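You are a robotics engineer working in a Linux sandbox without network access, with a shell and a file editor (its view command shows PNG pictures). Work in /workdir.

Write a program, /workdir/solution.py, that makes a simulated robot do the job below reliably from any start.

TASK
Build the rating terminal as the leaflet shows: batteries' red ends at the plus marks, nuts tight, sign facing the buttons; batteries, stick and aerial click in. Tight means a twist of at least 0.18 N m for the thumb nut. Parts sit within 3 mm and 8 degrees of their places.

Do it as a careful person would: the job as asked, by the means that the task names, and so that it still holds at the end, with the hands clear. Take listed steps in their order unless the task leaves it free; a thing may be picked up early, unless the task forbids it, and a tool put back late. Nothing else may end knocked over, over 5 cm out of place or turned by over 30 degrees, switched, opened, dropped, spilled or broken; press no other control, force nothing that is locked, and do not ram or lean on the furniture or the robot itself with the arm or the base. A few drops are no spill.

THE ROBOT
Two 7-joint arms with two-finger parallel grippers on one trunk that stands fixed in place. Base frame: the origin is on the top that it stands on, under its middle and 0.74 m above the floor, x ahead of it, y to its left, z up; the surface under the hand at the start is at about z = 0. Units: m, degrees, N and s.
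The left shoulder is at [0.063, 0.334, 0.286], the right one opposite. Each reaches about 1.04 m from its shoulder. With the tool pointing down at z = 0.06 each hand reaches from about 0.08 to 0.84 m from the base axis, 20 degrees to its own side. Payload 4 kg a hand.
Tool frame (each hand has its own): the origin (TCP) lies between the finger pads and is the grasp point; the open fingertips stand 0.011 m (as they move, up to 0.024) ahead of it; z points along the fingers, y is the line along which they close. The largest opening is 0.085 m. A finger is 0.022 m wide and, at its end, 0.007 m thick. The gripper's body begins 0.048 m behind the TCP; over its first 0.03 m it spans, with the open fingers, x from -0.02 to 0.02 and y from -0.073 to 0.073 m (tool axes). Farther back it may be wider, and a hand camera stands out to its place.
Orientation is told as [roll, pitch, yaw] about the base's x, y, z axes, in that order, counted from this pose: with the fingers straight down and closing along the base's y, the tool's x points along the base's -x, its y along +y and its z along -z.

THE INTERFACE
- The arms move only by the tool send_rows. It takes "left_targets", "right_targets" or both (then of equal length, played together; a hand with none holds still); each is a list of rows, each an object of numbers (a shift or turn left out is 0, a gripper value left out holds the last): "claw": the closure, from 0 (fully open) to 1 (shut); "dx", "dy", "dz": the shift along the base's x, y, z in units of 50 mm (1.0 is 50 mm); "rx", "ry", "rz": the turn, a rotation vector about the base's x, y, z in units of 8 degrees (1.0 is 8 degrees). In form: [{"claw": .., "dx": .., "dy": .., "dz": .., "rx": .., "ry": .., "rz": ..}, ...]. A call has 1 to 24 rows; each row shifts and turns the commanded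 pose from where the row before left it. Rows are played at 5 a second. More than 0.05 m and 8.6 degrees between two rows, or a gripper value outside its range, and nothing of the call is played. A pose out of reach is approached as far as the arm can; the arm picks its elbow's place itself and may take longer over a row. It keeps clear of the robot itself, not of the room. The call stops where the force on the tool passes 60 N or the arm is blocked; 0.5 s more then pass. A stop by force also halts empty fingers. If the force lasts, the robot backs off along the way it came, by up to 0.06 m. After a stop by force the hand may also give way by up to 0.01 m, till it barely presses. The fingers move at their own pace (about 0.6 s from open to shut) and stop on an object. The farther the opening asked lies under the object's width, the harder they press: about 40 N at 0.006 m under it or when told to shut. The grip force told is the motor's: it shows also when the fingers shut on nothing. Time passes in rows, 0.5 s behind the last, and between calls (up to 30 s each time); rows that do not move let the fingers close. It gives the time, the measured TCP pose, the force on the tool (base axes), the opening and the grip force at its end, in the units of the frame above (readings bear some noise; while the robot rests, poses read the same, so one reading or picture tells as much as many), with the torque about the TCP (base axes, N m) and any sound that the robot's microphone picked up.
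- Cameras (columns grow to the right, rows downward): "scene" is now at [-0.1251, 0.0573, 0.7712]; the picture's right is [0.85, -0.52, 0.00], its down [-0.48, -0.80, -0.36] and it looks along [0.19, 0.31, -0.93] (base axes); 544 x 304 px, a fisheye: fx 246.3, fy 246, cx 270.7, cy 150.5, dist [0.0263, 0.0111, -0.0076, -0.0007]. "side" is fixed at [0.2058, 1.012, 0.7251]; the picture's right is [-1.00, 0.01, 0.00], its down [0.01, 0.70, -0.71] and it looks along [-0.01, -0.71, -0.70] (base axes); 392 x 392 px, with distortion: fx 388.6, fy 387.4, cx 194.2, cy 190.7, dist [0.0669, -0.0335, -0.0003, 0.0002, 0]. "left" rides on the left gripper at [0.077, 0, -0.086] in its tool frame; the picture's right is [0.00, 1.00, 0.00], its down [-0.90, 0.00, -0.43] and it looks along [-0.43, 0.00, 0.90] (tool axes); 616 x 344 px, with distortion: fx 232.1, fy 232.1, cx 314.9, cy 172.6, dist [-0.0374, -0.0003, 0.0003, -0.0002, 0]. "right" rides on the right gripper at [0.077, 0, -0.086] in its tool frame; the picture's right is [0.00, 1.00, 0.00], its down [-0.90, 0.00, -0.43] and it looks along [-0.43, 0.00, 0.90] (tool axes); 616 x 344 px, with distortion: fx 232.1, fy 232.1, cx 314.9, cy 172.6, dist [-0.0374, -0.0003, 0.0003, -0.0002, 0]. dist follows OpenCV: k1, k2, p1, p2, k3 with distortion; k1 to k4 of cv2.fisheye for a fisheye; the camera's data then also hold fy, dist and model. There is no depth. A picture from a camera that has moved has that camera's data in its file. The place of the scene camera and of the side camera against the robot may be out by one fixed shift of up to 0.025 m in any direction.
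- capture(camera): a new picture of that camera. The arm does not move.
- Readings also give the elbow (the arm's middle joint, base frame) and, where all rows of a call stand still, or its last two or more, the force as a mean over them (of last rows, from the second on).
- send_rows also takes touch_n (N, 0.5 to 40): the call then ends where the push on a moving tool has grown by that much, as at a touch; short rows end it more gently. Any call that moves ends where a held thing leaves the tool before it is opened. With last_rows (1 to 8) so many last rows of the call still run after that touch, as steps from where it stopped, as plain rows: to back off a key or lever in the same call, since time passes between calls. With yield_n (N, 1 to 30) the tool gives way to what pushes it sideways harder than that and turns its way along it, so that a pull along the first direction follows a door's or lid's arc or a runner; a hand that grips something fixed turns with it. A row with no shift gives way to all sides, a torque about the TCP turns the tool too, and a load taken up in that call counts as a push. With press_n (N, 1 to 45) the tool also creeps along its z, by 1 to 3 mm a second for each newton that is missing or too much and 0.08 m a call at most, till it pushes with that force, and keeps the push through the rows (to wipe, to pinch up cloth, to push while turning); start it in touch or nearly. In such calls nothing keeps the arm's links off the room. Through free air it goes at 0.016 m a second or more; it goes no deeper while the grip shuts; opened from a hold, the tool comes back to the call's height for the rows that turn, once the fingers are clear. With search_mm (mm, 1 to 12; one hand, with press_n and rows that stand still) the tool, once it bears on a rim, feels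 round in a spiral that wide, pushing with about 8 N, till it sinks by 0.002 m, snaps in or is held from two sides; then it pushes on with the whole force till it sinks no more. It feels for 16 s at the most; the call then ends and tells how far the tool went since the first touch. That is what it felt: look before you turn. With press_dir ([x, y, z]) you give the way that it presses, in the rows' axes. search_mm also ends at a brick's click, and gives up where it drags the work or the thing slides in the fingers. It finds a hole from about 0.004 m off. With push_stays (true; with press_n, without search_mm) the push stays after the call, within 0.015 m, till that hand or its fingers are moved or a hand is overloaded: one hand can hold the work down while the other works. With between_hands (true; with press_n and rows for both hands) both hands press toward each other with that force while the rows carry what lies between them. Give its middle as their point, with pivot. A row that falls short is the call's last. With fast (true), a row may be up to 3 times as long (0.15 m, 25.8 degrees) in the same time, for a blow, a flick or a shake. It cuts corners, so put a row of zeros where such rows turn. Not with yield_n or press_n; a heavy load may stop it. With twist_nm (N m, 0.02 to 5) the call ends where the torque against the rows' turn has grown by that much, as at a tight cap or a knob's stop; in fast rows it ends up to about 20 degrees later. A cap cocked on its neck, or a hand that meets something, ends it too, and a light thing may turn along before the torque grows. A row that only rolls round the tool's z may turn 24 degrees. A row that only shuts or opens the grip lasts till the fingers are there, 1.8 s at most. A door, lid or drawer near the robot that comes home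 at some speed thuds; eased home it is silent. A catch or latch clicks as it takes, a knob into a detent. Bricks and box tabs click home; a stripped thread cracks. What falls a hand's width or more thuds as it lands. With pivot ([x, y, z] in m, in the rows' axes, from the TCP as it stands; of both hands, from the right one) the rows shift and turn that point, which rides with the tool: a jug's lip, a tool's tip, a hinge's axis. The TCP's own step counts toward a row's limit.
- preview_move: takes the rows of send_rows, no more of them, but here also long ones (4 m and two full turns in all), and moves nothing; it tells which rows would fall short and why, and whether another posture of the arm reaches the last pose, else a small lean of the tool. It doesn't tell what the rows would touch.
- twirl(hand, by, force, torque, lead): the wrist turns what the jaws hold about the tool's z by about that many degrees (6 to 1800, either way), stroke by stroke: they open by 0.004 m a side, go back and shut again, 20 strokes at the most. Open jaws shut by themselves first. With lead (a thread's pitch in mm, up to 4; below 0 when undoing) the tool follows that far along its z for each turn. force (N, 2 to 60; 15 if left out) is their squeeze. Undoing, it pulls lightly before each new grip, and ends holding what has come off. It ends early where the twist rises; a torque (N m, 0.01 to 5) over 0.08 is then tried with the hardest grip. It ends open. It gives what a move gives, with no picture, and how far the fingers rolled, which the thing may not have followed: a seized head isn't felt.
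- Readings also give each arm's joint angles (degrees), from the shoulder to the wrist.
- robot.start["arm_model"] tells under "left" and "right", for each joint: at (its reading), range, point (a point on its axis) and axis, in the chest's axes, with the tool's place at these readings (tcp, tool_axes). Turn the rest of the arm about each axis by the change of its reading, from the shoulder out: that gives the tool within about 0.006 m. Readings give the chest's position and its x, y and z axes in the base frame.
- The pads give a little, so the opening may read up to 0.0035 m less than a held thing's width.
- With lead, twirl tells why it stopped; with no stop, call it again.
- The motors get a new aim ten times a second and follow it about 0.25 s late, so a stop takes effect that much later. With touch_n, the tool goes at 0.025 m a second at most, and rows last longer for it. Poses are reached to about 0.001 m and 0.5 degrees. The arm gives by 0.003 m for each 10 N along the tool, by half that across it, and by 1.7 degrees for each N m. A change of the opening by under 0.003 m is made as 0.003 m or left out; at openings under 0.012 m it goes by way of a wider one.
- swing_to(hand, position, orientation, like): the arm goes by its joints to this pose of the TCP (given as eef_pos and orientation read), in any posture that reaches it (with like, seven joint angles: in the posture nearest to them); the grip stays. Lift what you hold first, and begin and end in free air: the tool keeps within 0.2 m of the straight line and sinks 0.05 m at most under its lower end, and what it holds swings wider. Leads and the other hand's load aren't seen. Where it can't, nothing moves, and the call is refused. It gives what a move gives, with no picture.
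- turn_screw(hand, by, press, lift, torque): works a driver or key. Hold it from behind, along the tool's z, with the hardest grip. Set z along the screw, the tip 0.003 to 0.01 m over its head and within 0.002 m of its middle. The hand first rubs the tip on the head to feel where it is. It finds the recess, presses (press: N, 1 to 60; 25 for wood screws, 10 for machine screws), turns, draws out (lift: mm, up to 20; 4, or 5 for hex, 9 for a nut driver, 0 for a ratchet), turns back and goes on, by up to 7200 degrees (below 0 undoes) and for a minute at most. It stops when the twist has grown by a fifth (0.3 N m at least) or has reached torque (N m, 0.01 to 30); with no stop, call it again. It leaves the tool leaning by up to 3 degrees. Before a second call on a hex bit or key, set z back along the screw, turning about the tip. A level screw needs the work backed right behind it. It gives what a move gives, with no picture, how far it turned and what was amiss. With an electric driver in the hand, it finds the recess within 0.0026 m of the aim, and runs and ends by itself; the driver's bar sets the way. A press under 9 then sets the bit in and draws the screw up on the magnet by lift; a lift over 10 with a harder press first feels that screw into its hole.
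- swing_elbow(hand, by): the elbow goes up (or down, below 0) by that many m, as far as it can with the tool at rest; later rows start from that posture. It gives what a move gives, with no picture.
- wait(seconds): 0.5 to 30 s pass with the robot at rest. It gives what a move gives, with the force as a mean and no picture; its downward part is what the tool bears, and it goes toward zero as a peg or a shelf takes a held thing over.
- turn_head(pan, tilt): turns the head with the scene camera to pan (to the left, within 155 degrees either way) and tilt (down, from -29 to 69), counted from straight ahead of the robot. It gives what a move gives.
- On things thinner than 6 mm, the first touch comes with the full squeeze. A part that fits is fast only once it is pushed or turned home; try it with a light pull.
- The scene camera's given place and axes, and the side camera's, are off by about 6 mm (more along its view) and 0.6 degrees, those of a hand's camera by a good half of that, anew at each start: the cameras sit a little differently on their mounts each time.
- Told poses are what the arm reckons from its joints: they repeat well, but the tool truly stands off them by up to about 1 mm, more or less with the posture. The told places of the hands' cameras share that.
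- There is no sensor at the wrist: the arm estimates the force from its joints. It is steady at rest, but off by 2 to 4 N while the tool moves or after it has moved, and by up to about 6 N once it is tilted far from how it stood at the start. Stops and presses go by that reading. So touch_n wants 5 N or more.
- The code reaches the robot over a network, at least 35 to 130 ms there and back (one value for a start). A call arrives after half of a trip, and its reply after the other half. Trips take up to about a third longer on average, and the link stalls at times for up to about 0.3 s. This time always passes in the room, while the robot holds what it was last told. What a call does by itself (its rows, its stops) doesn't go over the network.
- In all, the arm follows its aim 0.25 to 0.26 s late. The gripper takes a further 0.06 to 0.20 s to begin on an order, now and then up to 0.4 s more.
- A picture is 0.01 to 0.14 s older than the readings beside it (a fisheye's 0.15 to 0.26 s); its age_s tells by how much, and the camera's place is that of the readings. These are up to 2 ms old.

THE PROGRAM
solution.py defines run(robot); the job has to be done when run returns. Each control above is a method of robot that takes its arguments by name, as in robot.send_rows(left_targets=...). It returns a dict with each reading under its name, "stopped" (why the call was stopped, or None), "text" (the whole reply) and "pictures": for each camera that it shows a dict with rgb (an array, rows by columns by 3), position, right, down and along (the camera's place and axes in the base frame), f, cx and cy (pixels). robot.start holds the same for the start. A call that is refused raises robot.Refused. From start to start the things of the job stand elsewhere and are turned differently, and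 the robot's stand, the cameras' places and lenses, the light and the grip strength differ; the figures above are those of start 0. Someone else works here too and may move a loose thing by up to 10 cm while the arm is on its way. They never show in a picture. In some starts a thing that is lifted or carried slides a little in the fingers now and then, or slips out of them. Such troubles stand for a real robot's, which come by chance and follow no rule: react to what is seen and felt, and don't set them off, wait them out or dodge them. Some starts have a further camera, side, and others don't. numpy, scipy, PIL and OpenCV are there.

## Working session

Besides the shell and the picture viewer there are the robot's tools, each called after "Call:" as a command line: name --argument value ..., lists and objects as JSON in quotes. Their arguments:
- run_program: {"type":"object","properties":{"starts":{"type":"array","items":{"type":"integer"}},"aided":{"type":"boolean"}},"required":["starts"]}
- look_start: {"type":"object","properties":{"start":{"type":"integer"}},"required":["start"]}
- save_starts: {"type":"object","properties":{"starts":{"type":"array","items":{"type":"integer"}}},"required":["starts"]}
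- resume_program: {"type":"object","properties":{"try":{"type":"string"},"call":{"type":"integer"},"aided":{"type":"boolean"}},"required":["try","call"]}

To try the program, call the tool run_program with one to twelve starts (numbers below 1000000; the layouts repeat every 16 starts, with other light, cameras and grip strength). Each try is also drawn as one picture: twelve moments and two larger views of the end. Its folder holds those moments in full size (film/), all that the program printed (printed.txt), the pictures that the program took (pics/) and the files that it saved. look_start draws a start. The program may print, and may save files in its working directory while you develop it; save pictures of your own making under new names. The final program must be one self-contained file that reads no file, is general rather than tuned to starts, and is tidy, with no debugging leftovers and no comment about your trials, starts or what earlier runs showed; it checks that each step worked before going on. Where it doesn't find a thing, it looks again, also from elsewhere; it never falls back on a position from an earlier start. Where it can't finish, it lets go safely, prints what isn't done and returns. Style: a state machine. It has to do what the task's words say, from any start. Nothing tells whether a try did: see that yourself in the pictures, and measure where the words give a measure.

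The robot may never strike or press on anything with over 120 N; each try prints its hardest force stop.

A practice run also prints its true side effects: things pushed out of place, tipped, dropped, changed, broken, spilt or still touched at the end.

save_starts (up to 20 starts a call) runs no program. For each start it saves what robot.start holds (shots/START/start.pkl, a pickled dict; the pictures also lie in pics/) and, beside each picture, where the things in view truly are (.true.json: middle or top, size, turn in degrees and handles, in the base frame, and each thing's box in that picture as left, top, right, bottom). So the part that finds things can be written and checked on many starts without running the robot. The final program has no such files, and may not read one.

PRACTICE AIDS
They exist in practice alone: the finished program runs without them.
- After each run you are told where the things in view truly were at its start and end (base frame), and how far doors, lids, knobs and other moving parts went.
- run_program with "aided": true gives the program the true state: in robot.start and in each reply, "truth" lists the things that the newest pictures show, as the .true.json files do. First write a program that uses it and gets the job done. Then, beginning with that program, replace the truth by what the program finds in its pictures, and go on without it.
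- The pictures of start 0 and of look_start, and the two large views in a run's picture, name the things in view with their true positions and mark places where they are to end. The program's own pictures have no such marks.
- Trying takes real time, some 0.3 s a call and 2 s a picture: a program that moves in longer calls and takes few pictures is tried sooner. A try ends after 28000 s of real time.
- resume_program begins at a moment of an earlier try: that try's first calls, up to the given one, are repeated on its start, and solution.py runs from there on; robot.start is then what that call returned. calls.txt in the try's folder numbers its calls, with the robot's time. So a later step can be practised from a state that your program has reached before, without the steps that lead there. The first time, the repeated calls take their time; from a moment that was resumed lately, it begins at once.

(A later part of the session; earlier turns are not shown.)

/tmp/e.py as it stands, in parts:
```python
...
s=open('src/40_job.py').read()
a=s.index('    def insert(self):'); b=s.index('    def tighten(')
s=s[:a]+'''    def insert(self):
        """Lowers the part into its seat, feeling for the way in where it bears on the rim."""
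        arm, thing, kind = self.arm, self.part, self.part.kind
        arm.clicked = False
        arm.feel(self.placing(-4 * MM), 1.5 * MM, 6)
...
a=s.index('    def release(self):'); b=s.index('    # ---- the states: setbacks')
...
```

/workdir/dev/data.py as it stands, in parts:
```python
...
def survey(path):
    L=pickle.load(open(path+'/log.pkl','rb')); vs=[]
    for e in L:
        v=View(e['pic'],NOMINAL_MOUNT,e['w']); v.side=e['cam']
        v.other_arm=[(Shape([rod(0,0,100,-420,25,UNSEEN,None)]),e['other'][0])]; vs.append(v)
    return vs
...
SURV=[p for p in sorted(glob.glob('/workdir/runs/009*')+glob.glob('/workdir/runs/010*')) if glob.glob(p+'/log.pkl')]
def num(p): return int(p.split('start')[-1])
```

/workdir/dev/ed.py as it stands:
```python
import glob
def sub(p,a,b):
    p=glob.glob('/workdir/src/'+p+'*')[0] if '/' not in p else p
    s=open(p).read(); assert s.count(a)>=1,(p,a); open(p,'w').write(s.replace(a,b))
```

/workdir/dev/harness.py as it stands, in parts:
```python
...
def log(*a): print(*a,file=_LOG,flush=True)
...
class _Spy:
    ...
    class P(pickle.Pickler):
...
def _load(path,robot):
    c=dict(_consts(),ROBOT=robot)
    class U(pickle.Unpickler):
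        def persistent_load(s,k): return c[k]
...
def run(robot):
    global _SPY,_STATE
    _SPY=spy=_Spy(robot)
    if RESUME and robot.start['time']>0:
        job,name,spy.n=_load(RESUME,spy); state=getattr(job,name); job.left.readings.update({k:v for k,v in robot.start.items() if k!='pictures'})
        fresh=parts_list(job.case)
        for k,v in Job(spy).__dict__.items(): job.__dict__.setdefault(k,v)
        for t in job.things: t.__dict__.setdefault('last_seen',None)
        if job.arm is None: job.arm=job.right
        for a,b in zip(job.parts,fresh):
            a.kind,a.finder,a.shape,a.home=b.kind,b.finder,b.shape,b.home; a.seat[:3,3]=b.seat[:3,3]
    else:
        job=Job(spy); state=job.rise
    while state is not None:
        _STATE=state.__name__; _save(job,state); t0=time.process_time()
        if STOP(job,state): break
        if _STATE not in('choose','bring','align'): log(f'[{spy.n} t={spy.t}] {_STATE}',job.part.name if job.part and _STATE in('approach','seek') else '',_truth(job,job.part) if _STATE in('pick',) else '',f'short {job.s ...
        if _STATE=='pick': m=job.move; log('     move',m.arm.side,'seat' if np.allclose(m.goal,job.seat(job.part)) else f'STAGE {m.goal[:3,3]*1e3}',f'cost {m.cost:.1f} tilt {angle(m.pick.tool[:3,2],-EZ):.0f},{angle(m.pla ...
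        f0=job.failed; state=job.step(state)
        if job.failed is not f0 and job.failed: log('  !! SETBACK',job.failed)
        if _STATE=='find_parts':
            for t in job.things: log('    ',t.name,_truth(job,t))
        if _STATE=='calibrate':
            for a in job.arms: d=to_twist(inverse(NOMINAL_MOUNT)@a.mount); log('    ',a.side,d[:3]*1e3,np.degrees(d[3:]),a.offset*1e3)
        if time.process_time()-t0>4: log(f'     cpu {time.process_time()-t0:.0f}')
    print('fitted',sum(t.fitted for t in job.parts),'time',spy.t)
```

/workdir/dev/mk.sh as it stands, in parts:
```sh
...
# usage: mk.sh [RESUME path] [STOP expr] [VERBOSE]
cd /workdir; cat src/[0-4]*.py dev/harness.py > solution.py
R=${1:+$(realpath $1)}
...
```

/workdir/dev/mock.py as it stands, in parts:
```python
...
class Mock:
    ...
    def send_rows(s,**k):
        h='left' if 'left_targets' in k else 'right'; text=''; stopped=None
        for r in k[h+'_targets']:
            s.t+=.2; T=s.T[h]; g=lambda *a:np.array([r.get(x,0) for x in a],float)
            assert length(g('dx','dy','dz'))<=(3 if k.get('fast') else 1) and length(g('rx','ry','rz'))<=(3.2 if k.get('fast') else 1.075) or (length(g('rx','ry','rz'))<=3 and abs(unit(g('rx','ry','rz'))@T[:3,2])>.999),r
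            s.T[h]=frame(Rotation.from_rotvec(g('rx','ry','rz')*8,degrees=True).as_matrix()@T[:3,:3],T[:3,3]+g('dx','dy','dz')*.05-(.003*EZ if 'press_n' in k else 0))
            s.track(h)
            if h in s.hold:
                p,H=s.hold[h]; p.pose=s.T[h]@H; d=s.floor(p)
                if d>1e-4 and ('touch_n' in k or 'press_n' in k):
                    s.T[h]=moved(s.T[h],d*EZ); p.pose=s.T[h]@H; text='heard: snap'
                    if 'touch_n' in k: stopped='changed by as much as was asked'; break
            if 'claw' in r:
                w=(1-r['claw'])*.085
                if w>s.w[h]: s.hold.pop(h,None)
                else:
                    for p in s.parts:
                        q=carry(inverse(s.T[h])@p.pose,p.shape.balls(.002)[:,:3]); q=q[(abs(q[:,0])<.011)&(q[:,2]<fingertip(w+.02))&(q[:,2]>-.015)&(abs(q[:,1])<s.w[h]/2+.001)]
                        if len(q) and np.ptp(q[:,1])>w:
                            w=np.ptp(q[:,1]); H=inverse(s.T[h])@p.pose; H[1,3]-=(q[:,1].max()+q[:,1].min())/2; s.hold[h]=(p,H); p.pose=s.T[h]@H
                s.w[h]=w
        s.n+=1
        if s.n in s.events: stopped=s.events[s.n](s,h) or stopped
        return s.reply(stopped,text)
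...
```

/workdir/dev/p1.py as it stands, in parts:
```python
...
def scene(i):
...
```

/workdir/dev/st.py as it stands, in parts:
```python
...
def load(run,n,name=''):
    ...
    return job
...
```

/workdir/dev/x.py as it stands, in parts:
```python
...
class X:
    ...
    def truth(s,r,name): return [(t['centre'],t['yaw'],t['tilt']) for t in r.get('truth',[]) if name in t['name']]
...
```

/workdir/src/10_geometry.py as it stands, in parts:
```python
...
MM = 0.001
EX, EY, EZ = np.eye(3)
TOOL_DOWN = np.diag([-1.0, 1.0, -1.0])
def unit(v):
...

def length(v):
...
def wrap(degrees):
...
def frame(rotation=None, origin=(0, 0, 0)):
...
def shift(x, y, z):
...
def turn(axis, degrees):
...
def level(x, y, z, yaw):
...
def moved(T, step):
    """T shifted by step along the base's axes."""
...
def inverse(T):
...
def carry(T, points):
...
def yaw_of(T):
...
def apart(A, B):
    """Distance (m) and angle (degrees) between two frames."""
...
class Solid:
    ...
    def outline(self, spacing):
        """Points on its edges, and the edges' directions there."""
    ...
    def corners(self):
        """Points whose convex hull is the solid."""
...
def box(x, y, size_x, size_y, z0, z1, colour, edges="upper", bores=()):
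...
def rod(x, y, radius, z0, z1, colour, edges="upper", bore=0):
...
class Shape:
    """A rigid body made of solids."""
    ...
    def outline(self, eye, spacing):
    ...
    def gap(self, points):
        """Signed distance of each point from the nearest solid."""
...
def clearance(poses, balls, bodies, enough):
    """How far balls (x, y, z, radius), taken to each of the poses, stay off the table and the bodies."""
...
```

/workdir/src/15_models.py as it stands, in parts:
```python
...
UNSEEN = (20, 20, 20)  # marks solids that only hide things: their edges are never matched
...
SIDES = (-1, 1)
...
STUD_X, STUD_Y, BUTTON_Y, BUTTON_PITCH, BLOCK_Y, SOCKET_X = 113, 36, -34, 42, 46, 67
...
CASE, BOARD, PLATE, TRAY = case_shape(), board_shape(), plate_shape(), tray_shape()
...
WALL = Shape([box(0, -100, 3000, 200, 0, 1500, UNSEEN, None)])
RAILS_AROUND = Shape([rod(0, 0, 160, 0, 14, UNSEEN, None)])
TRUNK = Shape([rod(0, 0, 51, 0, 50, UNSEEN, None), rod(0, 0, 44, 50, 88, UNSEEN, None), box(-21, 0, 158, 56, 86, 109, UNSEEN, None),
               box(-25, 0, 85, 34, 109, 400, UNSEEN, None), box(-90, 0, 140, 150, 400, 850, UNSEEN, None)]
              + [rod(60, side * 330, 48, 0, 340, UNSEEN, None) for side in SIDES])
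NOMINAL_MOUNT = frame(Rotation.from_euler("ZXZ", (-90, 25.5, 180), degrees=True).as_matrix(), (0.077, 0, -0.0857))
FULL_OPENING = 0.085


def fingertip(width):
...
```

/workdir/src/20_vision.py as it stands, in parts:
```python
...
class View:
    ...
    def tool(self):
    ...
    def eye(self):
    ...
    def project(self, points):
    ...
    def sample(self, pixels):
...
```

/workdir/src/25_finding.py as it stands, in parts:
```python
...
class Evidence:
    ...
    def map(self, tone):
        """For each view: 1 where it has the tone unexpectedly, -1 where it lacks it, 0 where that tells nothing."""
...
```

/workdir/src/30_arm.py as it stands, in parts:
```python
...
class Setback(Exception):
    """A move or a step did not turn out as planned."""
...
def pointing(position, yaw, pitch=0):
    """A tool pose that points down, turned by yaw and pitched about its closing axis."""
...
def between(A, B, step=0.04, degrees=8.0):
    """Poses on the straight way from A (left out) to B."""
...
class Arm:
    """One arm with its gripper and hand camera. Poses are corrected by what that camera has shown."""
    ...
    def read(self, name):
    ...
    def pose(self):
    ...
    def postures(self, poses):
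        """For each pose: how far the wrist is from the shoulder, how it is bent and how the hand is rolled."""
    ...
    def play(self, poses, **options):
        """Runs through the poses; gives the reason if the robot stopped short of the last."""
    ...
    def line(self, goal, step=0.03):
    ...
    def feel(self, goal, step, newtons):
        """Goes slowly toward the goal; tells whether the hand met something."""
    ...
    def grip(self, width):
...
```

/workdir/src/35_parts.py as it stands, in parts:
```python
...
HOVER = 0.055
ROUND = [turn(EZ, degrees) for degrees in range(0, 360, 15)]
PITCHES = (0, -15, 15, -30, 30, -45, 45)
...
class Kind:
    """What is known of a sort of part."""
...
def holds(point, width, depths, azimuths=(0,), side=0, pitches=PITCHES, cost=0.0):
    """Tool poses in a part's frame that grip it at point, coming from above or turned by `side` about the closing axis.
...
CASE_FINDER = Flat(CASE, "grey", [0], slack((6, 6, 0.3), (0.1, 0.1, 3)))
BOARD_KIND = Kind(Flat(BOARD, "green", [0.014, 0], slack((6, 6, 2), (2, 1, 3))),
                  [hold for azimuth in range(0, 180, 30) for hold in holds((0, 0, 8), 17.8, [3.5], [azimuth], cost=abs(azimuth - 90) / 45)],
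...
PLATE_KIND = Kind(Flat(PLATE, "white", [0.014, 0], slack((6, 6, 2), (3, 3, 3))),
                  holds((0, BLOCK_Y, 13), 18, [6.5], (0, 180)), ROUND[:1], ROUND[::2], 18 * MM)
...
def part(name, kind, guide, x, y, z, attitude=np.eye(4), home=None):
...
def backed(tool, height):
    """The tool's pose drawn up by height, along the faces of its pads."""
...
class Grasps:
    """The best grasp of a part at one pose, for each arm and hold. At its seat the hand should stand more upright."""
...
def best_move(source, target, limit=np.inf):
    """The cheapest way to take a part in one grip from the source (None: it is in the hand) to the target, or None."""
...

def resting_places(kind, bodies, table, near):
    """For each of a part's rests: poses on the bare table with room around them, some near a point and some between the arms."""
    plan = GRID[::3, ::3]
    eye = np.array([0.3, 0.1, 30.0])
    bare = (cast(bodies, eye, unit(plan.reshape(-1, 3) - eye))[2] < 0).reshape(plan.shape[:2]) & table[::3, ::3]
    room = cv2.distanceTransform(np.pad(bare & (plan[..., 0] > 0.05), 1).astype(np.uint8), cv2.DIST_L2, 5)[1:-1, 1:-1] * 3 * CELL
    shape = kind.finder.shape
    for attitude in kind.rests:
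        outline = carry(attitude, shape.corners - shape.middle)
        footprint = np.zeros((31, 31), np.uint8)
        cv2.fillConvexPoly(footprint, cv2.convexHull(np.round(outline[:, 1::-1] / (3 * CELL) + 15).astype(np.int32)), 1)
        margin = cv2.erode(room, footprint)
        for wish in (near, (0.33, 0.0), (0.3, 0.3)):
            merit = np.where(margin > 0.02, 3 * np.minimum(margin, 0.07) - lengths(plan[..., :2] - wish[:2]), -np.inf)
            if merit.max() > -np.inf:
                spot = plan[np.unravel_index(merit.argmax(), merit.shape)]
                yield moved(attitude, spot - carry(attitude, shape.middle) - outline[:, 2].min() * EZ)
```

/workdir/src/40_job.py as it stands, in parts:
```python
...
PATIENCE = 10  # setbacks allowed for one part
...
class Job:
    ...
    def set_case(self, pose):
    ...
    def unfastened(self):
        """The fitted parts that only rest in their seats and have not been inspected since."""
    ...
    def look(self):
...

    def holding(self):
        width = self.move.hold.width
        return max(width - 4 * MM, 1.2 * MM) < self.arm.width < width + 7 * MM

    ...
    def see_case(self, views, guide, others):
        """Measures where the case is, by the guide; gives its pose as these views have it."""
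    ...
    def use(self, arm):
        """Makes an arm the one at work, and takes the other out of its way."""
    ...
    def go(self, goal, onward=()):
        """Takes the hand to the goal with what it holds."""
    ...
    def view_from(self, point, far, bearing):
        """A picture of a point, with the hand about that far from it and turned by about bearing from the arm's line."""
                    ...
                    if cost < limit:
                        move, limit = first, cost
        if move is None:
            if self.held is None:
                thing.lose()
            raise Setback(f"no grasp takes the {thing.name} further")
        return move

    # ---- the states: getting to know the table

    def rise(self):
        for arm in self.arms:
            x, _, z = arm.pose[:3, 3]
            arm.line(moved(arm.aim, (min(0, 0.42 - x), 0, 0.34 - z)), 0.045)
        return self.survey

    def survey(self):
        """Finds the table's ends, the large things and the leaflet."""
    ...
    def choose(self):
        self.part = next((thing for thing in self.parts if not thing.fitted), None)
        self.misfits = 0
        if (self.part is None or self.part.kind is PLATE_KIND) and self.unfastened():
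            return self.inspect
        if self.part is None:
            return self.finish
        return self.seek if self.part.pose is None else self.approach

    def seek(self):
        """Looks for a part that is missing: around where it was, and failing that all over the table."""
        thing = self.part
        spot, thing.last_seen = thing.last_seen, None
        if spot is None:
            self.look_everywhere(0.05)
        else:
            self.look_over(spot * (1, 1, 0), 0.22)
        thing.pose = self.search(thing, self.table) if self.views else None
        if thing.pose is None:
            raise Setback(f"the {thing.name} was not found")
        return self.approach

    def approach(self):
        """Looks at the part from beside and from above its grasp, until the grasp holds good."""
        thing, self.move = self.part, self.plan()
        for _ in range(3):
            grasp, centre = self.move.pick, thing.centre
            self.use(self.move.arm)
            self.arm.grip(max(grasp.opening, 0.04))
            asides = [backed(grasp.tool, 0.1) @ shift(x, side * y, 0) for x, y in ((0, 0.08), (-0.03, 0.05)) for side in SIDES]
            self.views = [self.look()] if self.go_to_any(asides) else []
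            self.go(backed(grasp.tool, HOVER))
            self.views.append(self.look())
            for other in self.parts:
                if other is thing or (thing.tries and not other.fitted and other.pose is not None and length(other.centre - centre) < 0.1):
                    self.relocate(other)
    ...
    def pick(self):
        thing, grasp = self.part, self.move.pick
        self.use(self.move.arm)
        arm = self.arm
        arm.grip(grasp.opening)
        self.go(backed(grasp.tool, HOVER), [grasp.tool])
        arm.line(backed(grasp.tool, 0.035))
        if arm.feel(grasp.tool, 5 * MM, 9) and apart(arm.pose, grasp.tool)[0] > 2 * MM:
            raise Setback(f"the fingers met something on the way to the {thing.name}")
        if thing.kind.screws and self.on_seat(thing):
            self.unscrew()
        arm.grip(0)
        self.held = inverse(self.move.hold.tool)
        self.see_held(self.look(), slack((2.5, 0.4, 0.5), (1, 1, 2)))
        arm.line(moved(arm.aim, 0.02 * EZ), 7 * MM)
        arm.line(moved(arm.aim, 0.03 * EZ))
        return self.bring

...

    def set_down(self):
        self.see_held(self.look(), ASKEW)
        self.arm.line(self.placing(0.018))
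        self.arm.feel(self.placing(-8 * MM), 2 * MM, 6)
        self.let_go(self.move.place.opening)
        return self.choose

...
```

```bash
cd /workdir; cat /tmp/bash_jobs.1000/1e4eeb707f7d/stdout; for i in 1 12; do tail -n 5 /tmp/mock$i/log.txt; done; top -b -n1 | head -12
```

```text
     move right STAGE [ 480. -116.    7.] cost 0.2 tilt 0,0 open 38,38 [ 0.47 35.45 63.  ]
   #4135 2247.0000000001455 r 1 {} z 26.2 F [0, 0, 0] w 0.025684915097893207 0
     fit#4136 held q=0.95 d [-0.1  0.  -0. ] [ 0. -0. -0.]
     fit#4139 held q=0.95 d [-0.  0.  0.] [ 0.  -0.1  0. ]
[4141 t=2248.600000000144] set_down   
     fit#3647 held q=0.95 d [-0. -0.  0.] [ 0. -0.  0.]
[3649 t=1299.8000000001593] set_down   
     fit#3650 held q=0.95 d [-0.  0.  0.] [ 0. -0. -0.]
   #3652 1302.0000000001598 l 13 {'touch_n': 6} z 26.2 F [0, 0, 0] w 0.025643659876773556 0 heard: snap changed by as much as was asked
[3654 t=1302.80000000016] approach thumb nut  
top - 16:04:20 up  4:08,  0 users,  load average: 3.72, 3.49, 2.11
Tasks: 87 total, 3 running, 84 sleep, 0 d-sleep, 0 stopped, 0 zombie
%Cpu(s):100.0 us,  0.0 sy,  0.0 ni,  0.0 id,  0.0 wa,  0.0 hi,  0.0 si,  0.0 st 
MiB Mem :   3984.7 total,   2752.1 free,    756.0 used,    705.2 buff/cache     
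MiB Swap:      0.0 total,      0.0 free,      0.0 used.   3228.8 avail Mem 

  PID USER      PR  NI    VIRT    RES    SHR S  %CPU  %MEM     TIME+ COMMAND
 5026 agent     20   0  714232 269436  53464 R 143.8   6.6  11:51.56 python3.13
 5025 agent     20   0  709888 263368  53376 R  49.6   6.5  11:14.25 python3.13
    1 root      10 -10   65512  13608   9956 S   0.0   0.3   0:46.36 process_a+
    2 root      20   0       0      0      0 S   0.0   0.0   0:00.00 kthreadd
    3 root      20   0       0      0      0 S   0.0   0.0   0:00.00 pool_work+
```

```bash
cd /workdir; kill -- -$(cat /tmp/bash_jobs.1000/1e4eeb707f7d/pid); for i in 1 12; do grep -E "approach|move|SETB" /tmp/mock$i/log.txt | sed 's/  */ /g' | head -34 | tail -16; done; ls /tmp/mock1/states | head -70 | tail -30
```

```text
[344 t=180.3999999999981] approach face plate 
 move left seat cost 1.4 tilt 0,0 open 30,30 [ 0.25 14.48 107.11]
[375 t=197.19999999999726] approach thumb nut 
 move left STAGE [ 480. -116. 7.] cost 0.0 tilt 0,0 open 38,38 [ 0.61 55.46 1.72]
 !! SETBACK the left arm has no way there
[406 t=215.59999999999638] approach thumb nut 
 move left STAGE [ 480. -116. 7.] cost 0.1 tilt 0,0 open 38,38 [ 0.61 55.46 -13.28]
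[430 t=227.7999999999957] approach thumb nut 
 move left STAGE [396. 304. 7.] cost 0.1 tilt 0,0 open 38,38 [ 0.34 18.56 19.42]
[454 t=241.5999999999949] approach thumb nut 
 move left STAGE [ 480. -116. 7.] cost 0.2 tilt 0,0 open 38,38 [ 0.61 55.46 61.72]
[478 t=253.59999999999422] approach thumb nut 
 move left STAGE [396. 304. 7.] cost 0.2 tilt 0,0 open 38,38 [ 0.34 18.56 34.42]
[502 t=265.79999999999353] approach thumb nut 
 move left STAGE [396. 304. 7.] cost 0.2 tilt 0,0 open 38,38 [ 0.34 18.56 -10.58]
[526 t=275.79999999999296] approach thumb nut 
[330 t=204.79999999999717] approach teal button 
 move right seat cost 1.1 tilt 15,15 open 40,40 [ 0.68 64.47 68.77]
[361 t=220.79999999999637] approach green button 
 move right seat cost 1.2 tilt 15,15 open 40,40 [ 0.67 61.08 -113.87]
[397 t=244.79999999999507] approach face plate 
 move left seat cost 1.0 tilt 15,15 open 30,30 [ 0.29 31.93 3.96]
[427 t=260.39999999999435] approach thumb nut 
 move left seat cost 0.0 tilt 0,0 open 38,38 [ 0.32 22.01 4.63]
[464 t=275.1999999999937] approach thumb nut 
 move left STAGE [ 324. -128. 7.] cost 0.0 tilt 0,0 open 38,38 [ 0.53 42.98 0.04]
[508 t=305.199999999992] approach thumb nut 
 move left STAGE [ 324. -128. 7.] cost 0.0 tilt 0,0 open 38,38 [ 0.53 42.98 0.04]
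[534 t=314.79999999999154] approach thumb nut 
 move left STAGE [ 324. -128. 7.] cost 0.0 tilt 0,0 open 38,38 [ 0.53 42.98 0.04]
[558 t=322.3999999999911] approach thumb nut 
 move left STAGE [ 324. -128. 7.] cost 0.0 tilt 0,0 open 38,38 [ 0.53 42.98 0.04]
0303_align.pkl
0307_insert.pkl
0308_release.pkl
0311_choose.pkl
0318_pick.pkl
0330_align.pkl
0334_insert.pkl
0335_release.pkl
0338_choose.pkl
0338_inspect.pkl
0344_choose.pkl
0355_pick.pkl
0367_align.pkl
0371_insert.pkl
0372_release.pkl
0375_choose.pkl
0384_pick.pkl
0394_recover.pkl
0406_choose.pkl
0413_pick.pkl
0430_choose.pkl
0437_pick.pkl
0454_choose.pkl
0461_pick.pkl
0478_choose.pkl
0485_pick.pkl
0502_choose.pkl
0509_pick.pkl
0526_choose.pkl
0533_pick.pkl
```

```bash
cd /workdir; cat dev/data.py | head -20 | cut -c1-200; cat > dev/p2.py <<'E'
exec(open('/workdir/dev/p1.py').read().split("class R")[0])
s0=pickle.load(open('/workdir/shots/0/start.pkl','rb'))
arms=[Arm(None,dict(s0),s) for s in('left','right')]
if __name__=='__main__':
  for i in range(16):
    case,parts,tray=scene(i); out=[]
    for p in parts[10:12]:
        g=(case.pose@p.seat)[:3,3]; T=pointing((g[0],g[1],.068),180)
        out.append(f"nut({g[0]:.2f},{g[1]:.2f}) L{arms[0].postures([T])[0][0]:.3f} R{arms[1].postures([T])[0][0]:.3f} base{length(g[:2]-(.06,.33)):.3f}")
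    cs=[]
    for p in parts:
        bodies=[(TRUNK,np.eye(4)),(TRAY,tray),(CASE,case.pose)]+[(q.shape,q.pose) for q in parts if q is not p]
        goal=case.pose@p.seat; m=best_move(None,Grasps(p.kind,goal,arms,bodies,0,True)); cs.append('--' if m is None else f'{m.cost:.0f}'); p.pose=goal
    print(i,f'case({case.pose[0,3]:.2f},{case.pose[1,3]:.2f},{yaw_of(case.pose):.0f})',*out,' '.join(cs))
E
python dev/p2.py
```

```text
exec(open('/workdir/dev/lib0.py').read())
sys.path.insert(0,'/workdir'); sys.path.insert(0,'/workdir/dev'); from truthlib import truth; from mont import mont
def survey(path):
    L=pickle.load(open(path+'/log.pkl','rb')); vs=[]
    for e in L:
        v=View(e['pic'],NOMINAL_MOUNT,e['w']); v.side=e['cam']
        v.other_arm=[(Shape([rod(0,0,100,-420,25,UNSEEN,None)]),e['other'][0])]; vs.append(v)
    return vs
def startviews(i):
    s=pickle.load(open(f'/workdir/shots/{i}/start.pkl','rb')); return [View(s['pictures'][c],NOMINAL_MOUNT,.085) for c in('left','right')]
SURV=[p for p in sorted(glob.glob('/workdir/runs/009*')+glob.glob('/workdir/runs/010*')) if glob.glob(p+'/log.pkl')]
def num(p): return int(p.split('start')[-1])
0 case(0.30,0.27,-71) nut(0.30,0.39) L0.264 R0.764 base0.248 nut(0.37,0.18) L0.361 R0.602 base0.350 1 0 0 0 0 0 0 0 0 0 1 0 0 0 0
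1 case(0.24,0.27,-88) nut(0.28,0.38) L0.241 R0.748 base0.223 nut(0.28,0.15) L0.300 R0.542 base0.285 1 0 0 0 0 0 0 0 0 0 -- 0 1 0 0
2 case(0.25,0.19,11) nut(0.14,0.21) L0.171 R0.550 base0.144 nut(0.36,0.25) L0.321 R0.658 base0.308 0 0 0 0 0 0 0 0 0 0 0 0 0 0 0
3 case(0.24,0.41,-100) nut(0.30,0.51) L0.311 R0.878 base0.298 nut(0.26,0.29) L0.222 R0.655 base0.202 1 1 0 2 1 1 1 1 0 1 0 0 0 1 0
4 case(0.30,0.26,-91) nut(0.34,0.37) L0.300 R0.759 base0.286 nut(0.34,0.14) L0.349 R0.556 base0.336 0 0 0 0 1 0 0 0 0 0 0 0 0 0 0
5 case(0.32,0.22,73) nut(0.25,0.12) L0.299 R0.498 base0.285 nut(0.32,0.34) L0.274 R0.721 base0.259 0 0 0 0 0 0 0 0 0 0 0 0 0 0 0
6 case(0.30,0.07,101) nut(0.29,-0.05) L0.453 R0.372 base0.444 nut(0.25,0.17) L0.261 R0.542 base0.244 0 0 0 0 0 0 0 0 0 0 0 0 0 0 0
7 case(0.28,0.29,0) nut(0.16,0.32) L0.137 R0.669 base0.102 nut(0.39,0.32) L0.341 R0.738 base0.328 0 0 0 0 0 0 0 0 0 1 0 0 0 0 1
8 case(0.24,0.17,-94) nut(0.29,0.28) L0.252 R0.655 base0.235 nut(0.27,0.05) L0.362 R0.447 base0.350 0 0 0 0 0 0 0 0 0 0 0 0 0 0 0
9 case(0.29,0.23,85) nut(0.25,0.13) L0.292 R0.501 base0.277 nut(0.27,0.35) L0.227 R0.717 base0.208 0 0 0 0 0 0 0 0 0 0 0 -- 0 0 0
10 case(0.23,0.26,92) nut(0.19,0.14) L0.248 R0.500 base0.231 nut(0.19,0.37) L0.161 R0.716 base0.133 0 0 0 0 0 0 0 0 1 0 0 -- 0 0 0
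11 case(0.27,0.26,-96) nut(0.32,0.37) L0.276 R0.753 base0.260 nut(0.29,0.15) L0.310 R0.539 base0.296 1 0 0 0 1 0 0 0 0 0 0 0 0 0 0
12 case(0.26,0.34,180) nut(0.37,0.30) L0.322 R0.712 base0.309 nut(0.14,0.31) L0.126 R0.647 base0.086 0 0 0 1 0 1 1 1 1 0 0 -- 0 0 0
13 case(0.28,0.27,-84) nut(0.30,0.39) L0.268 R0.762 base0.251 nut(0.33,0.16) L0.330 R0.567 base0.317 1 0 0 0 1 0 0 0 0 0 0 0 0 0 0
14 case(0.25,0.17,-91) nut(0.29,0.28) L0.253 R0.658 base0.235 nut(0.29,0.05) L0.369 R0.454 base0.357 0 0 0 0 0 0 0 0 0 0 0 0 0 0 0
15 case(0.27,0.26,-86) nut(0.30,0.37) L0.262 R0.750 base0.245 nut(0.32,0.15) L0.327 R0.551 base0.314 1 0 0 0 0 0 0 0 0 0 1 0 0 0 0
```

```bash
cd /workdir; ls shots/12/pics; python - <<'E'
import cv2,numpy as np
ims=[cv2.imread(f'shots/{i}/pics/000_scene.png') for i in (12,7,10,2)]
ims=[cv2.resize(i,None,fx=1.5,fy=1.5,interpolation=cv2.INTER_CUBIC) for i in ims]
cv2.imwrite('/tmp/a.png',np.vstack([np.hstack(ims[:2]),np.hstack(ims[2:])]))
E
```

```text
000_left.json
000_left.png
000_left.true.json
000_right.json
000_right.png
000_right.true.json
000_scene.json
000_scene.png
000_scene.true.json
000_side.json
000_side.png
000_side.true.json
```

View /tmp/a.png

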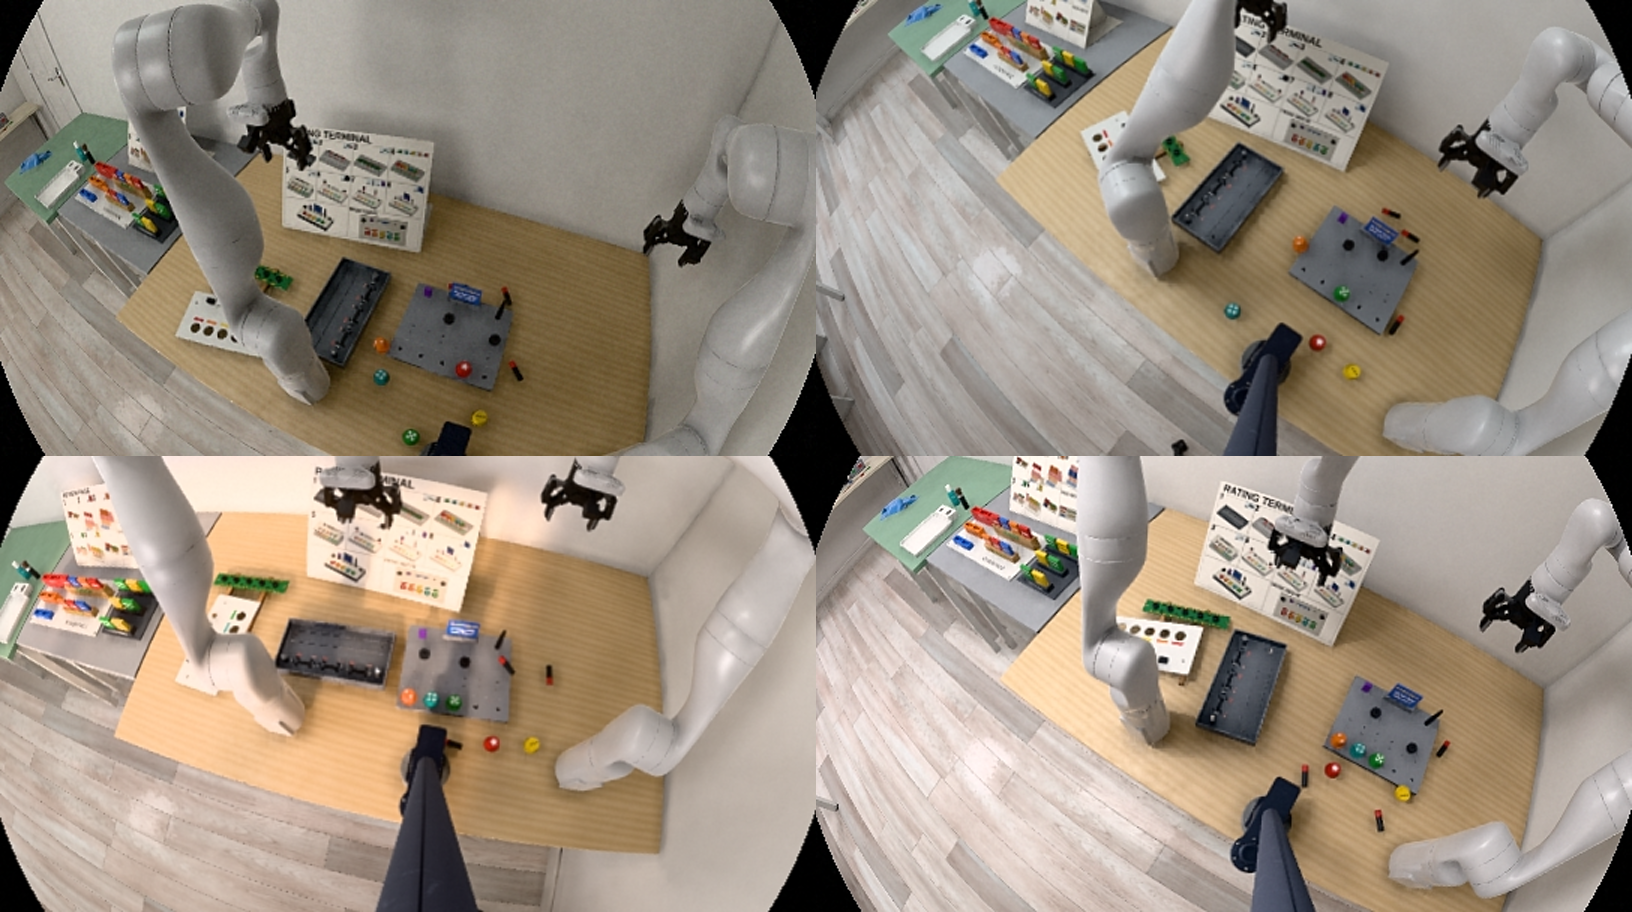

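```bash
cd /workdir; cp -r src /tmp/src_bak2; python - <<'E'
exec(open('dev/ed.py').read())
sub('15',"RAILS_AROUND = Shape([rod(0, 0, 160, 0, 14, UNSEEN, None)])","RAILS_AROUND = Shape([rod(0, 0, 160, -200, 200, UNSEEN, None)])\nFOOTPRINT = np.concatenate([points for points, _ in box(0, 0, 270, 140, 0, 7, UNSEEN, \"top\").outline(10 * MM)])")
sub('15',"FULL_OPENING = 0.085\n","FULL_OPENING = 0.085\nTURNING_HAND = np.array([(0, 0, z, 0.105) for z in (0.14, 0.2, 0.26)])  # balls around an upright hand that rolls right round\n")
sub('35',"""BOARD_KIND = Kind(""","""WALL_SPOTS = ([(x, side * 68.1, 0) for x in range(-105, 106, 35) for side in SIDES]
              + [(side * 133.1, y, 90) for y in (-35, 0, 35) for side in SIDES])
CASE_KIND = Kind(CASE_FINDER, [hold for x, y, across in WALL_SPOTS
                               for hold in holds((x, y, 22), 3.8, [5], (across, across + 180), pitches=PITCHES[:3])], ROUND[:1], [], 0)
BOARD_KIND = Kind(""")
sub('35',"""def resting_places(""","""def drags(start, bodies, suits):
    \"\"\"Poses that suit the case and that it can be dragged to without nearing the bodies, the nearest first.\"\"\"
    def gaps(pose):
        return np.array([shape.gap(carry(inverse(T) @ pose, FOOTPRINT)).min() for shape, T in bodies])

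    allowed, steps = np.minimum(0.025, gaps(start) - MM), np.arange(-12, 13) * 0.011
    for x, y, yaw in sorted(itertools.product(steps, steps, (0, -13, 13, -26, 26, -45, 45, -70, 70)),
                            key=lambda drag: (np.hypot(*drag[:2]) / 0.05) ** 3 + abs(drag[2] / 30) ** 3):
        goal = moved(start @ turn(EZ, yaw), (x, y, 0))
        if suits(goal) and all((gaps(pose) > allowed).all() for pose in between(start, goal, 0.01, 4)[::-1]):
            yield goal


def for_dragging(start, goal):
    \"\"\"The case's kind, with each hold the dearer the more the table's friction would twist the wall in the fingers.\"\"\"
    sliding = unit(carry(inverse(start) @ goal, FOOTPRINT) - FOOTPRINT)
    levers = [abs(np.cross(FOOTPRINT - hold.tool[:3, 3], sliding)[:, 2].mean()) for hold in CASE_KIND.holds]
    return dataclasses.replace(CASE_KIND, holds=[hold._replace(cost=hold.cost + lever / 0.015) for hold, lever in zip(CASE_KIND.holds, levers)])


def resting_places(""")
sub('40',"""    def holding(self):""","""    def spare_room(self, pose):
        \"\"\"How much room the hands have to spare for turning the nuts, with the case at this pose.\"\"\"
        studs = [pose @ shift(side * STUD_X * MM, STUD_Y * MM, 0) for side in SIDES]
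        spans = np.array([arm.postures([moved(stud @ frame(TOOL_DOWN), 0.068 * EZ) for stud in studs])[0] for arm in self.arms])
        reach = np.minimum(spans - 0.245, 0.722 - spans).max(0).min()
        return reach if reach < 0 else clearance(studs, TURNING_HAND, self.furniture, reach)

    def holding(self):""")
sub('40',"""    # ---- the states: getting to know the table
""","""    def plan_drag(self):
        \"\"\"The move that drags the case to where both nuts can be turned, or None.\"\"\"
        start, whim = self.case.pose, 0.7 * self.case.tries
        others = self.bodies(self.case, *(thing for thing in self.parts if thing.fitted))
        for room in (0.02, 0.011):
            for goal in itertools.islice(drags(start, others + self.rails, lambda pose: self.spare_room(pose) > room), 8):
                kind = for_dragging(start, goal)
                move = best_move(Grasps(kind, start, self.arms, self.bodies(self.case), whim), Grasps(kind, goal, self.arms, others, whim), 8)
                if move is not None:
                    return move
        return None

    def reach_for(self, tool, name):
        \"\"\"Takes the open fingers down around a thing from above.\"\"\"
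        self.go(backed(tool, HOVER), [tool])
        self.arm.line(backed(tool, 0.035))
        if self.arm.feel(tool, 5 * MM, 9) and apart(self.arm.pose, tool)[0] > 2 * MM:
            raise Setback(f"the fingers met something on the way to the {name}")

    # ---- the states: getting to know the table
""")
sub('40',"""        if (self.part is None or self.part.kind is PLATE_KIND) and self.unfastened():
            return self.inspect
        if self.part is None:
            return self.finish
        return self.seek if self.part.pose is None else self.approach
""","""        if self.part is None:
            return self.inspect if self.unfastened() else self.finish
        if self.part.tries > PATIENCE:
            return self.finish
        if self.part.guide.kind is not PLATE_KIND and self.case.tries < PATIENCE and self.spare_room(self.case.pose) < 0.008:
            self.move = self.plan_drag()
            if self.move is not None:
                return self.drag_case
        if self.part.kind is PLATE_KIND and self.unfastened():
            return self.inspect
        return self.seek if self.part.pose is None else self.approach

    def drag_case(self):
        \"\"\"Drags the case by its wall to where a hand can stand upright over each stud.\"\"\"
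        case, (arm, hold, grasp, _, goal, _) = self.case, self.move
        case.tries += 2
        self.use(arm)
        arm.grip(grasp.opening)
        self.go(backed(grasp.tool, HOVER), [grasp.tool, goal @ hold.tool])
        self.see_case([self.look()], case, self.bodies(case))
        self.reach_for(case.pose @ hold.tool, case.name)
        arm.grip(0)
        arm.play([pose @ hold.tool for pose in between(case.pose, goal, 5 * MM, 2)], touch_n=25)
        self.set_case(arm.pose @ inverse(hold.tool))
        arm.grip(grasp.opening)
        arm.line(backed(arm.aim, HOVER), 0.02)
        self.views = [self.look()] + self.view_from(case.centre, 0.14, 0)
        self.see_case(self.views, case, self.bodies(case))
        return self.choose
""")
sub('40',"""        self.go(backed(grasp.tool, HOVER), [grasp.tool])
        arm.line(backed(grasp.tool, 0.035))
        if arm.feel(grasp.tool, 5 * MM, 9) and apart(arm.pose, grasp.tool)[0] > 2 * MM:
            raise Setback(f"the fingers met something on the way to the {thing.name}")
""","""        self.reach_for(grasp.tool, thing.name)
""")
sub('40',"""    def set_down(self):
""","""    def set_down(self):
        self.part.tries += 1
""")
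sub('dev/harness.py',"        f0=job.failed;","        if _STATE=='drag_case': m=job.move; log('     drag',m.arm.side,f'cost {m.cost:.1f}',(m.goal-job.case.pose)[:2,3]*1e3,round(wrap(yaw_of(m.goal)-yaw_of(job.case.pose))),'at',m.hold.tool[:2,3]*1e3,'room',round(job.spare_room(job.case.pose),3),round(job.spare_room(m.goal),3))\n        f0=job.failed;")
sub('dev/harness.py',"SAVE=(","SAVE=('drag_case',")
sub('dev/mock.py',"            if h in s.hold:\n","""            if getattr(s,'drag',None) is not None:
                new=s.T[h]@s.drag
                for p in s.parts:
                    if abs(carry(inverse(s.case.pose),p.centre)[:2]/(.135,.07)).max()<1: p.pose=new@inverse(s.case.pose)@p.pose
                s.case.pose=new
            if h in s.hold:
""")
sub('dev/mock.py',"if w>s.w[h]: s.hold.pop(h,None)","""if w>s.w[h]: s.hold.pop(h,None); s.drag=None
                elif w<.001 and CASE.gap(carry(inverse(s.case.pose)@s.T[h],[(0,0,.019)]))[0]<0 and s.w[h]<.02: w=.0038; s.drag=inverse(s.T[h])@s.case.pose""")
E
grep -n "guide.kind" src/40_job.py; dev/mk.sh "" "state.__name__=='approach'"
cat > dev/mm.sh <<'E'
#!/bin/bash
# mm.sh N... : mock runs, two at a time
export OMP_NUM_THREADS=1 OPENBLAS_NUM_THREADS=1
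cd /workdir; printf "%s\n" "$@" | xargs -P2 -I{} bash -c 'mkdir -p /tmp/mock{}; sed "s#/tmp/mock#/tmp/mock{}#g" dev/mock.py > /tmp/mock{}/m.py; timeout 500 python /tmp/mock{}/m.py {} "$EV" > /tmp/mock{}/out.txt 2>&1'
for i in "$@"; do echo "== $i: $(tail -n 4 /tmp/mock$i/out.txt)"; grep -E "SETB|drag |STAGE" /tmp/mock$i/log.txt | head -8; done
E
chmod +x dev/mm.sh; dev/mm.sh 1 2 7 9 10 12
```

```text
324:        if self.part.guide.kind is not PLATE_KIND and self.case.tries < PATIENCE and self.spare_room(self.case.pose) < 0.008:
== 1: fitted 0 time 77.60000000000039
     drag right cost 0.2 [33.  0.] 0 at [  0.  -68.1] room -0.004 0.026
== 2: fitted 0 time 92.80000000000052
     drag right cost 0.7 [ 22. -22.] 0 at [ 35.  -68.1] room -0.009 0.022
== 7: fitted 0 time 76.20000000000043
     drag right cost 0.5 [ 44. -44.] 26 at [-35.  -68.1] room -0.051 0.022
== 9: fitted 0 time 90.40000000000049
     drag right cost 5.9 [  0. -11.] 13 at [-105.    68.1] room 0.005 0.029
  !! SETBACK the right arm has no way there
     drag right cost 7.0 [  0. -11.] 13 at [70.  68.1] room 0.005 0.029
== 10: fitted 0 time 77.60000000000035
== 12: fitted 0 time 68.20000000000027
```

```bash
cd /workdir; cat > /tmp/t.py <<'E'
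exec(open('/workdir/dev/st.py').read())
from dev_top import *
E
cat >> dev/st.py <<'E'
def mload(i,pat='*choose*',k=0): return _load(sorted(glob.glob(f'/tmp/mock{i}/states/{pat}'))[k],None)[0]
def top(job,extra=(),s=700):
    im=np.full((int(.8*s),int(1.3*s),3),255,np.uint8); P=lambda p:np.round(np.c_[(0.85-p[:,1])*s,(0.7-p[:,0])*s]).astype(np.int32)
    for (sh,T),col in [(b,(0,0,0)) for b in job.bodies()+job.rails]+[(b,(0,0,255)) for b in extra]:
        if sh is WALL: continue
        for so in (sh.solids if sh is TRUNK else [None]):
            cv2.polylines(im,[cv2.convexHull(P(carry(T,so.corners() if so else sh.corners)))],True,col,1,cv2.LINE_AA)
        if sh is CASE:
            for p in P(carry(T,[(-.113,.036,0),(.113,.036,0)])): cv2.circle(im,tuple(map(int,p)),4,col,-1)
    return im
E
cat > /tmp/t.py <<'E'
exec(open('/workdir/dev/st.py').read())
ims=[]
for i in (9,10,12,7):
    job=mload(i); t=time.time(); others=job.bodies(job.case)
    gs=list(itertools.islice(drags(job.case.pose,others+job.rails,lambda p:job.spare_room(p)>.02),8))
    print(i,len(gs),time.time()-t,len(list(itertools.islice(drags(job.case.pose,job.furniture+job.rails+[(TRAY,job.tray.pose)],lambda p:job.spare_room(p)>.02),8))))
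    for g in gs:
        kind=for_dragging(job.case.pose,g); m=best_move(Grasps(kind,job.case.pose,job.arms,others,0),Grasps(kind,g,job.arms,others,0))
        print('  ',(g-job.case.pose)[:2,3]*1e3,round(wrap(yaw_of(g)-yaw_of(job.case.pose))),m and (m.arm.side,round(m.cost,1),round(m.hold.cost,1)))
    ims.append(top(job,[(CASE,g) for g in gs[:1]]))
cv2.imwrite('/tmp/a.png',np.vstack([np.hstack(ims[:2]),np.hstack(ims[2:])]))
E
python /tmp/t.py
```

```text
9 8 0.5301108360290527 8
   [  0. -11.] 13 ('right', np.float64(5.9), np.float64(5.9))
   [ 11. -11.] 13 ('right', np.float64(4.0), np.float64(4.0))
   [ 11. -22.] 0 ('right', np.float64(0.2), np.float64(0.2))
   [ 22. -11.] 13 ('right', np.float64(1.3), np.float64(1.2))
   [ 33. -11.] 13 ('right', np.float64(0.1), np.float64(0.1))
   [ 44. -11.] 0 ('right', np.float64(0.7), np.float64(0.7))
   [ 44. -22.] 0 ('right', np.float64(0.5), np.float64(0.5))
   [ 55. -11.] 0 ('right', np.float64(0.5), np.float64(0.5))
10 0 4.621922969818115 0
12 0 3.710871934890747 0
7 3 3.7935431003570557 8
   [ 44. -44.] 26 ('right', np.float64(0.5), np.float64(0.4))
   [ 44. -55.] 26 ('right', np.float64(0.4), np.float64(0.3))
   [ 44. -77.] 13 ('right', np.float64(0.7), np.float64(0.6))
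```

View /tmp/a.png

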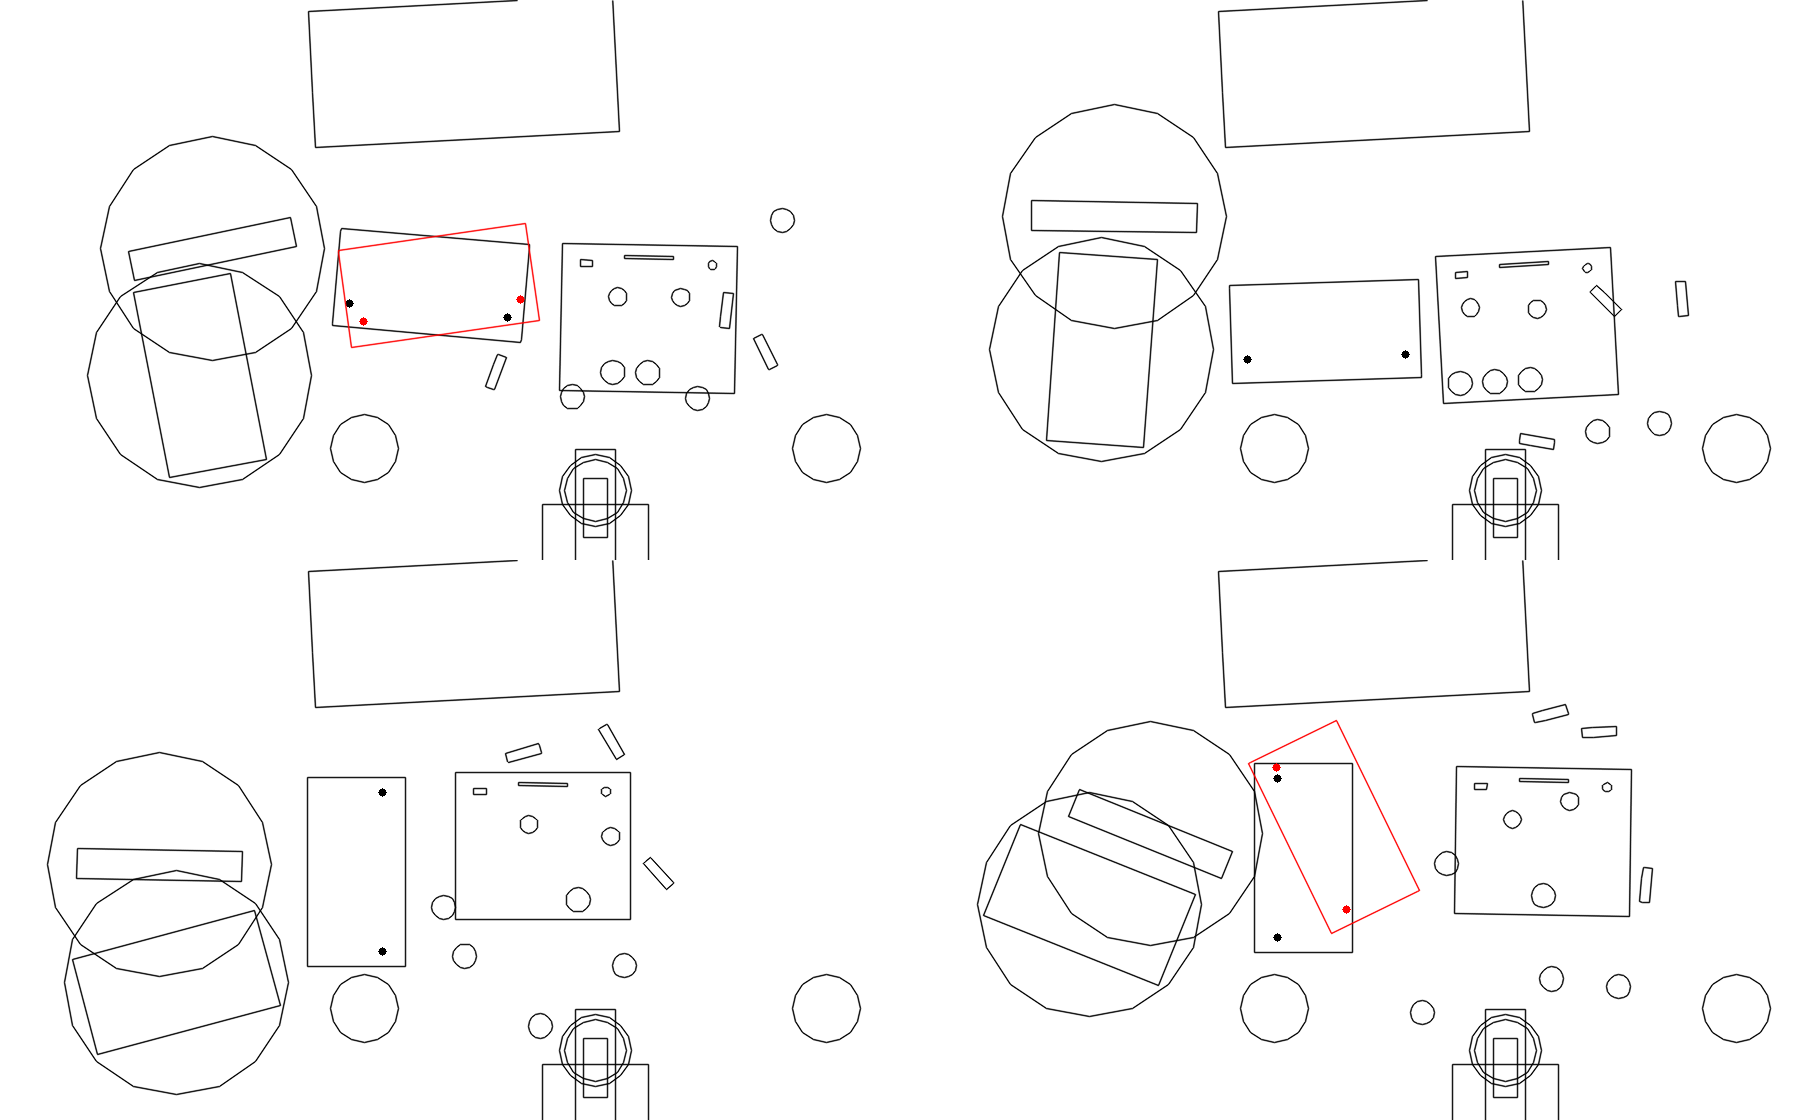

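```bash
cd /workdir; ls runs/010*/pics | head -20; cat > /tmp/t.py <<'E'
exec(open('/workdir/dev/data.py').read())
ims=[]
for p in SURV:
    vs=survey(p); tr=truth(num(p)%16)
    for n in('switch board','face plate'):
        t=[t for t in tr if n in t['name']][0]; T=level(*t['centre'][:2],.012,t['yaw'])
        g=np.stack(np.meshgrid(np.arange(-.18,.18,.001),np.arange(-.13,.13,.001),[0]),-1)[:,:,0]
        v=min(vs,key=lambda v:length(v.project(T[:3,3])-(315,150)))
        im=np.clip(v.sample(v.project(carry(T,g))),0,255).astype(np.uint8)[:,:,::-1].copy(); ims.append(im)
print(len(ims)); ims=ims[:12]
cv2.imwrite('/tmp/a.png',np.vstack([np.hstack(ims[k:k+4]) for k in range(0,len(ims)-3,4)]))
E
python /tmp/t.py
```

```text
runs/010_start33/pics:
000_left.json
000_left.png
000_right.json
000_right.png
000_scene.json
000_scene.png
000_side.json
000_side.png
012_left.json
012_left.png
016_left.json
016_left.png
019_left.json
019_left.png
023_left.json
023_left.png
029_right.json
029_right.png
032_right.json
16
```

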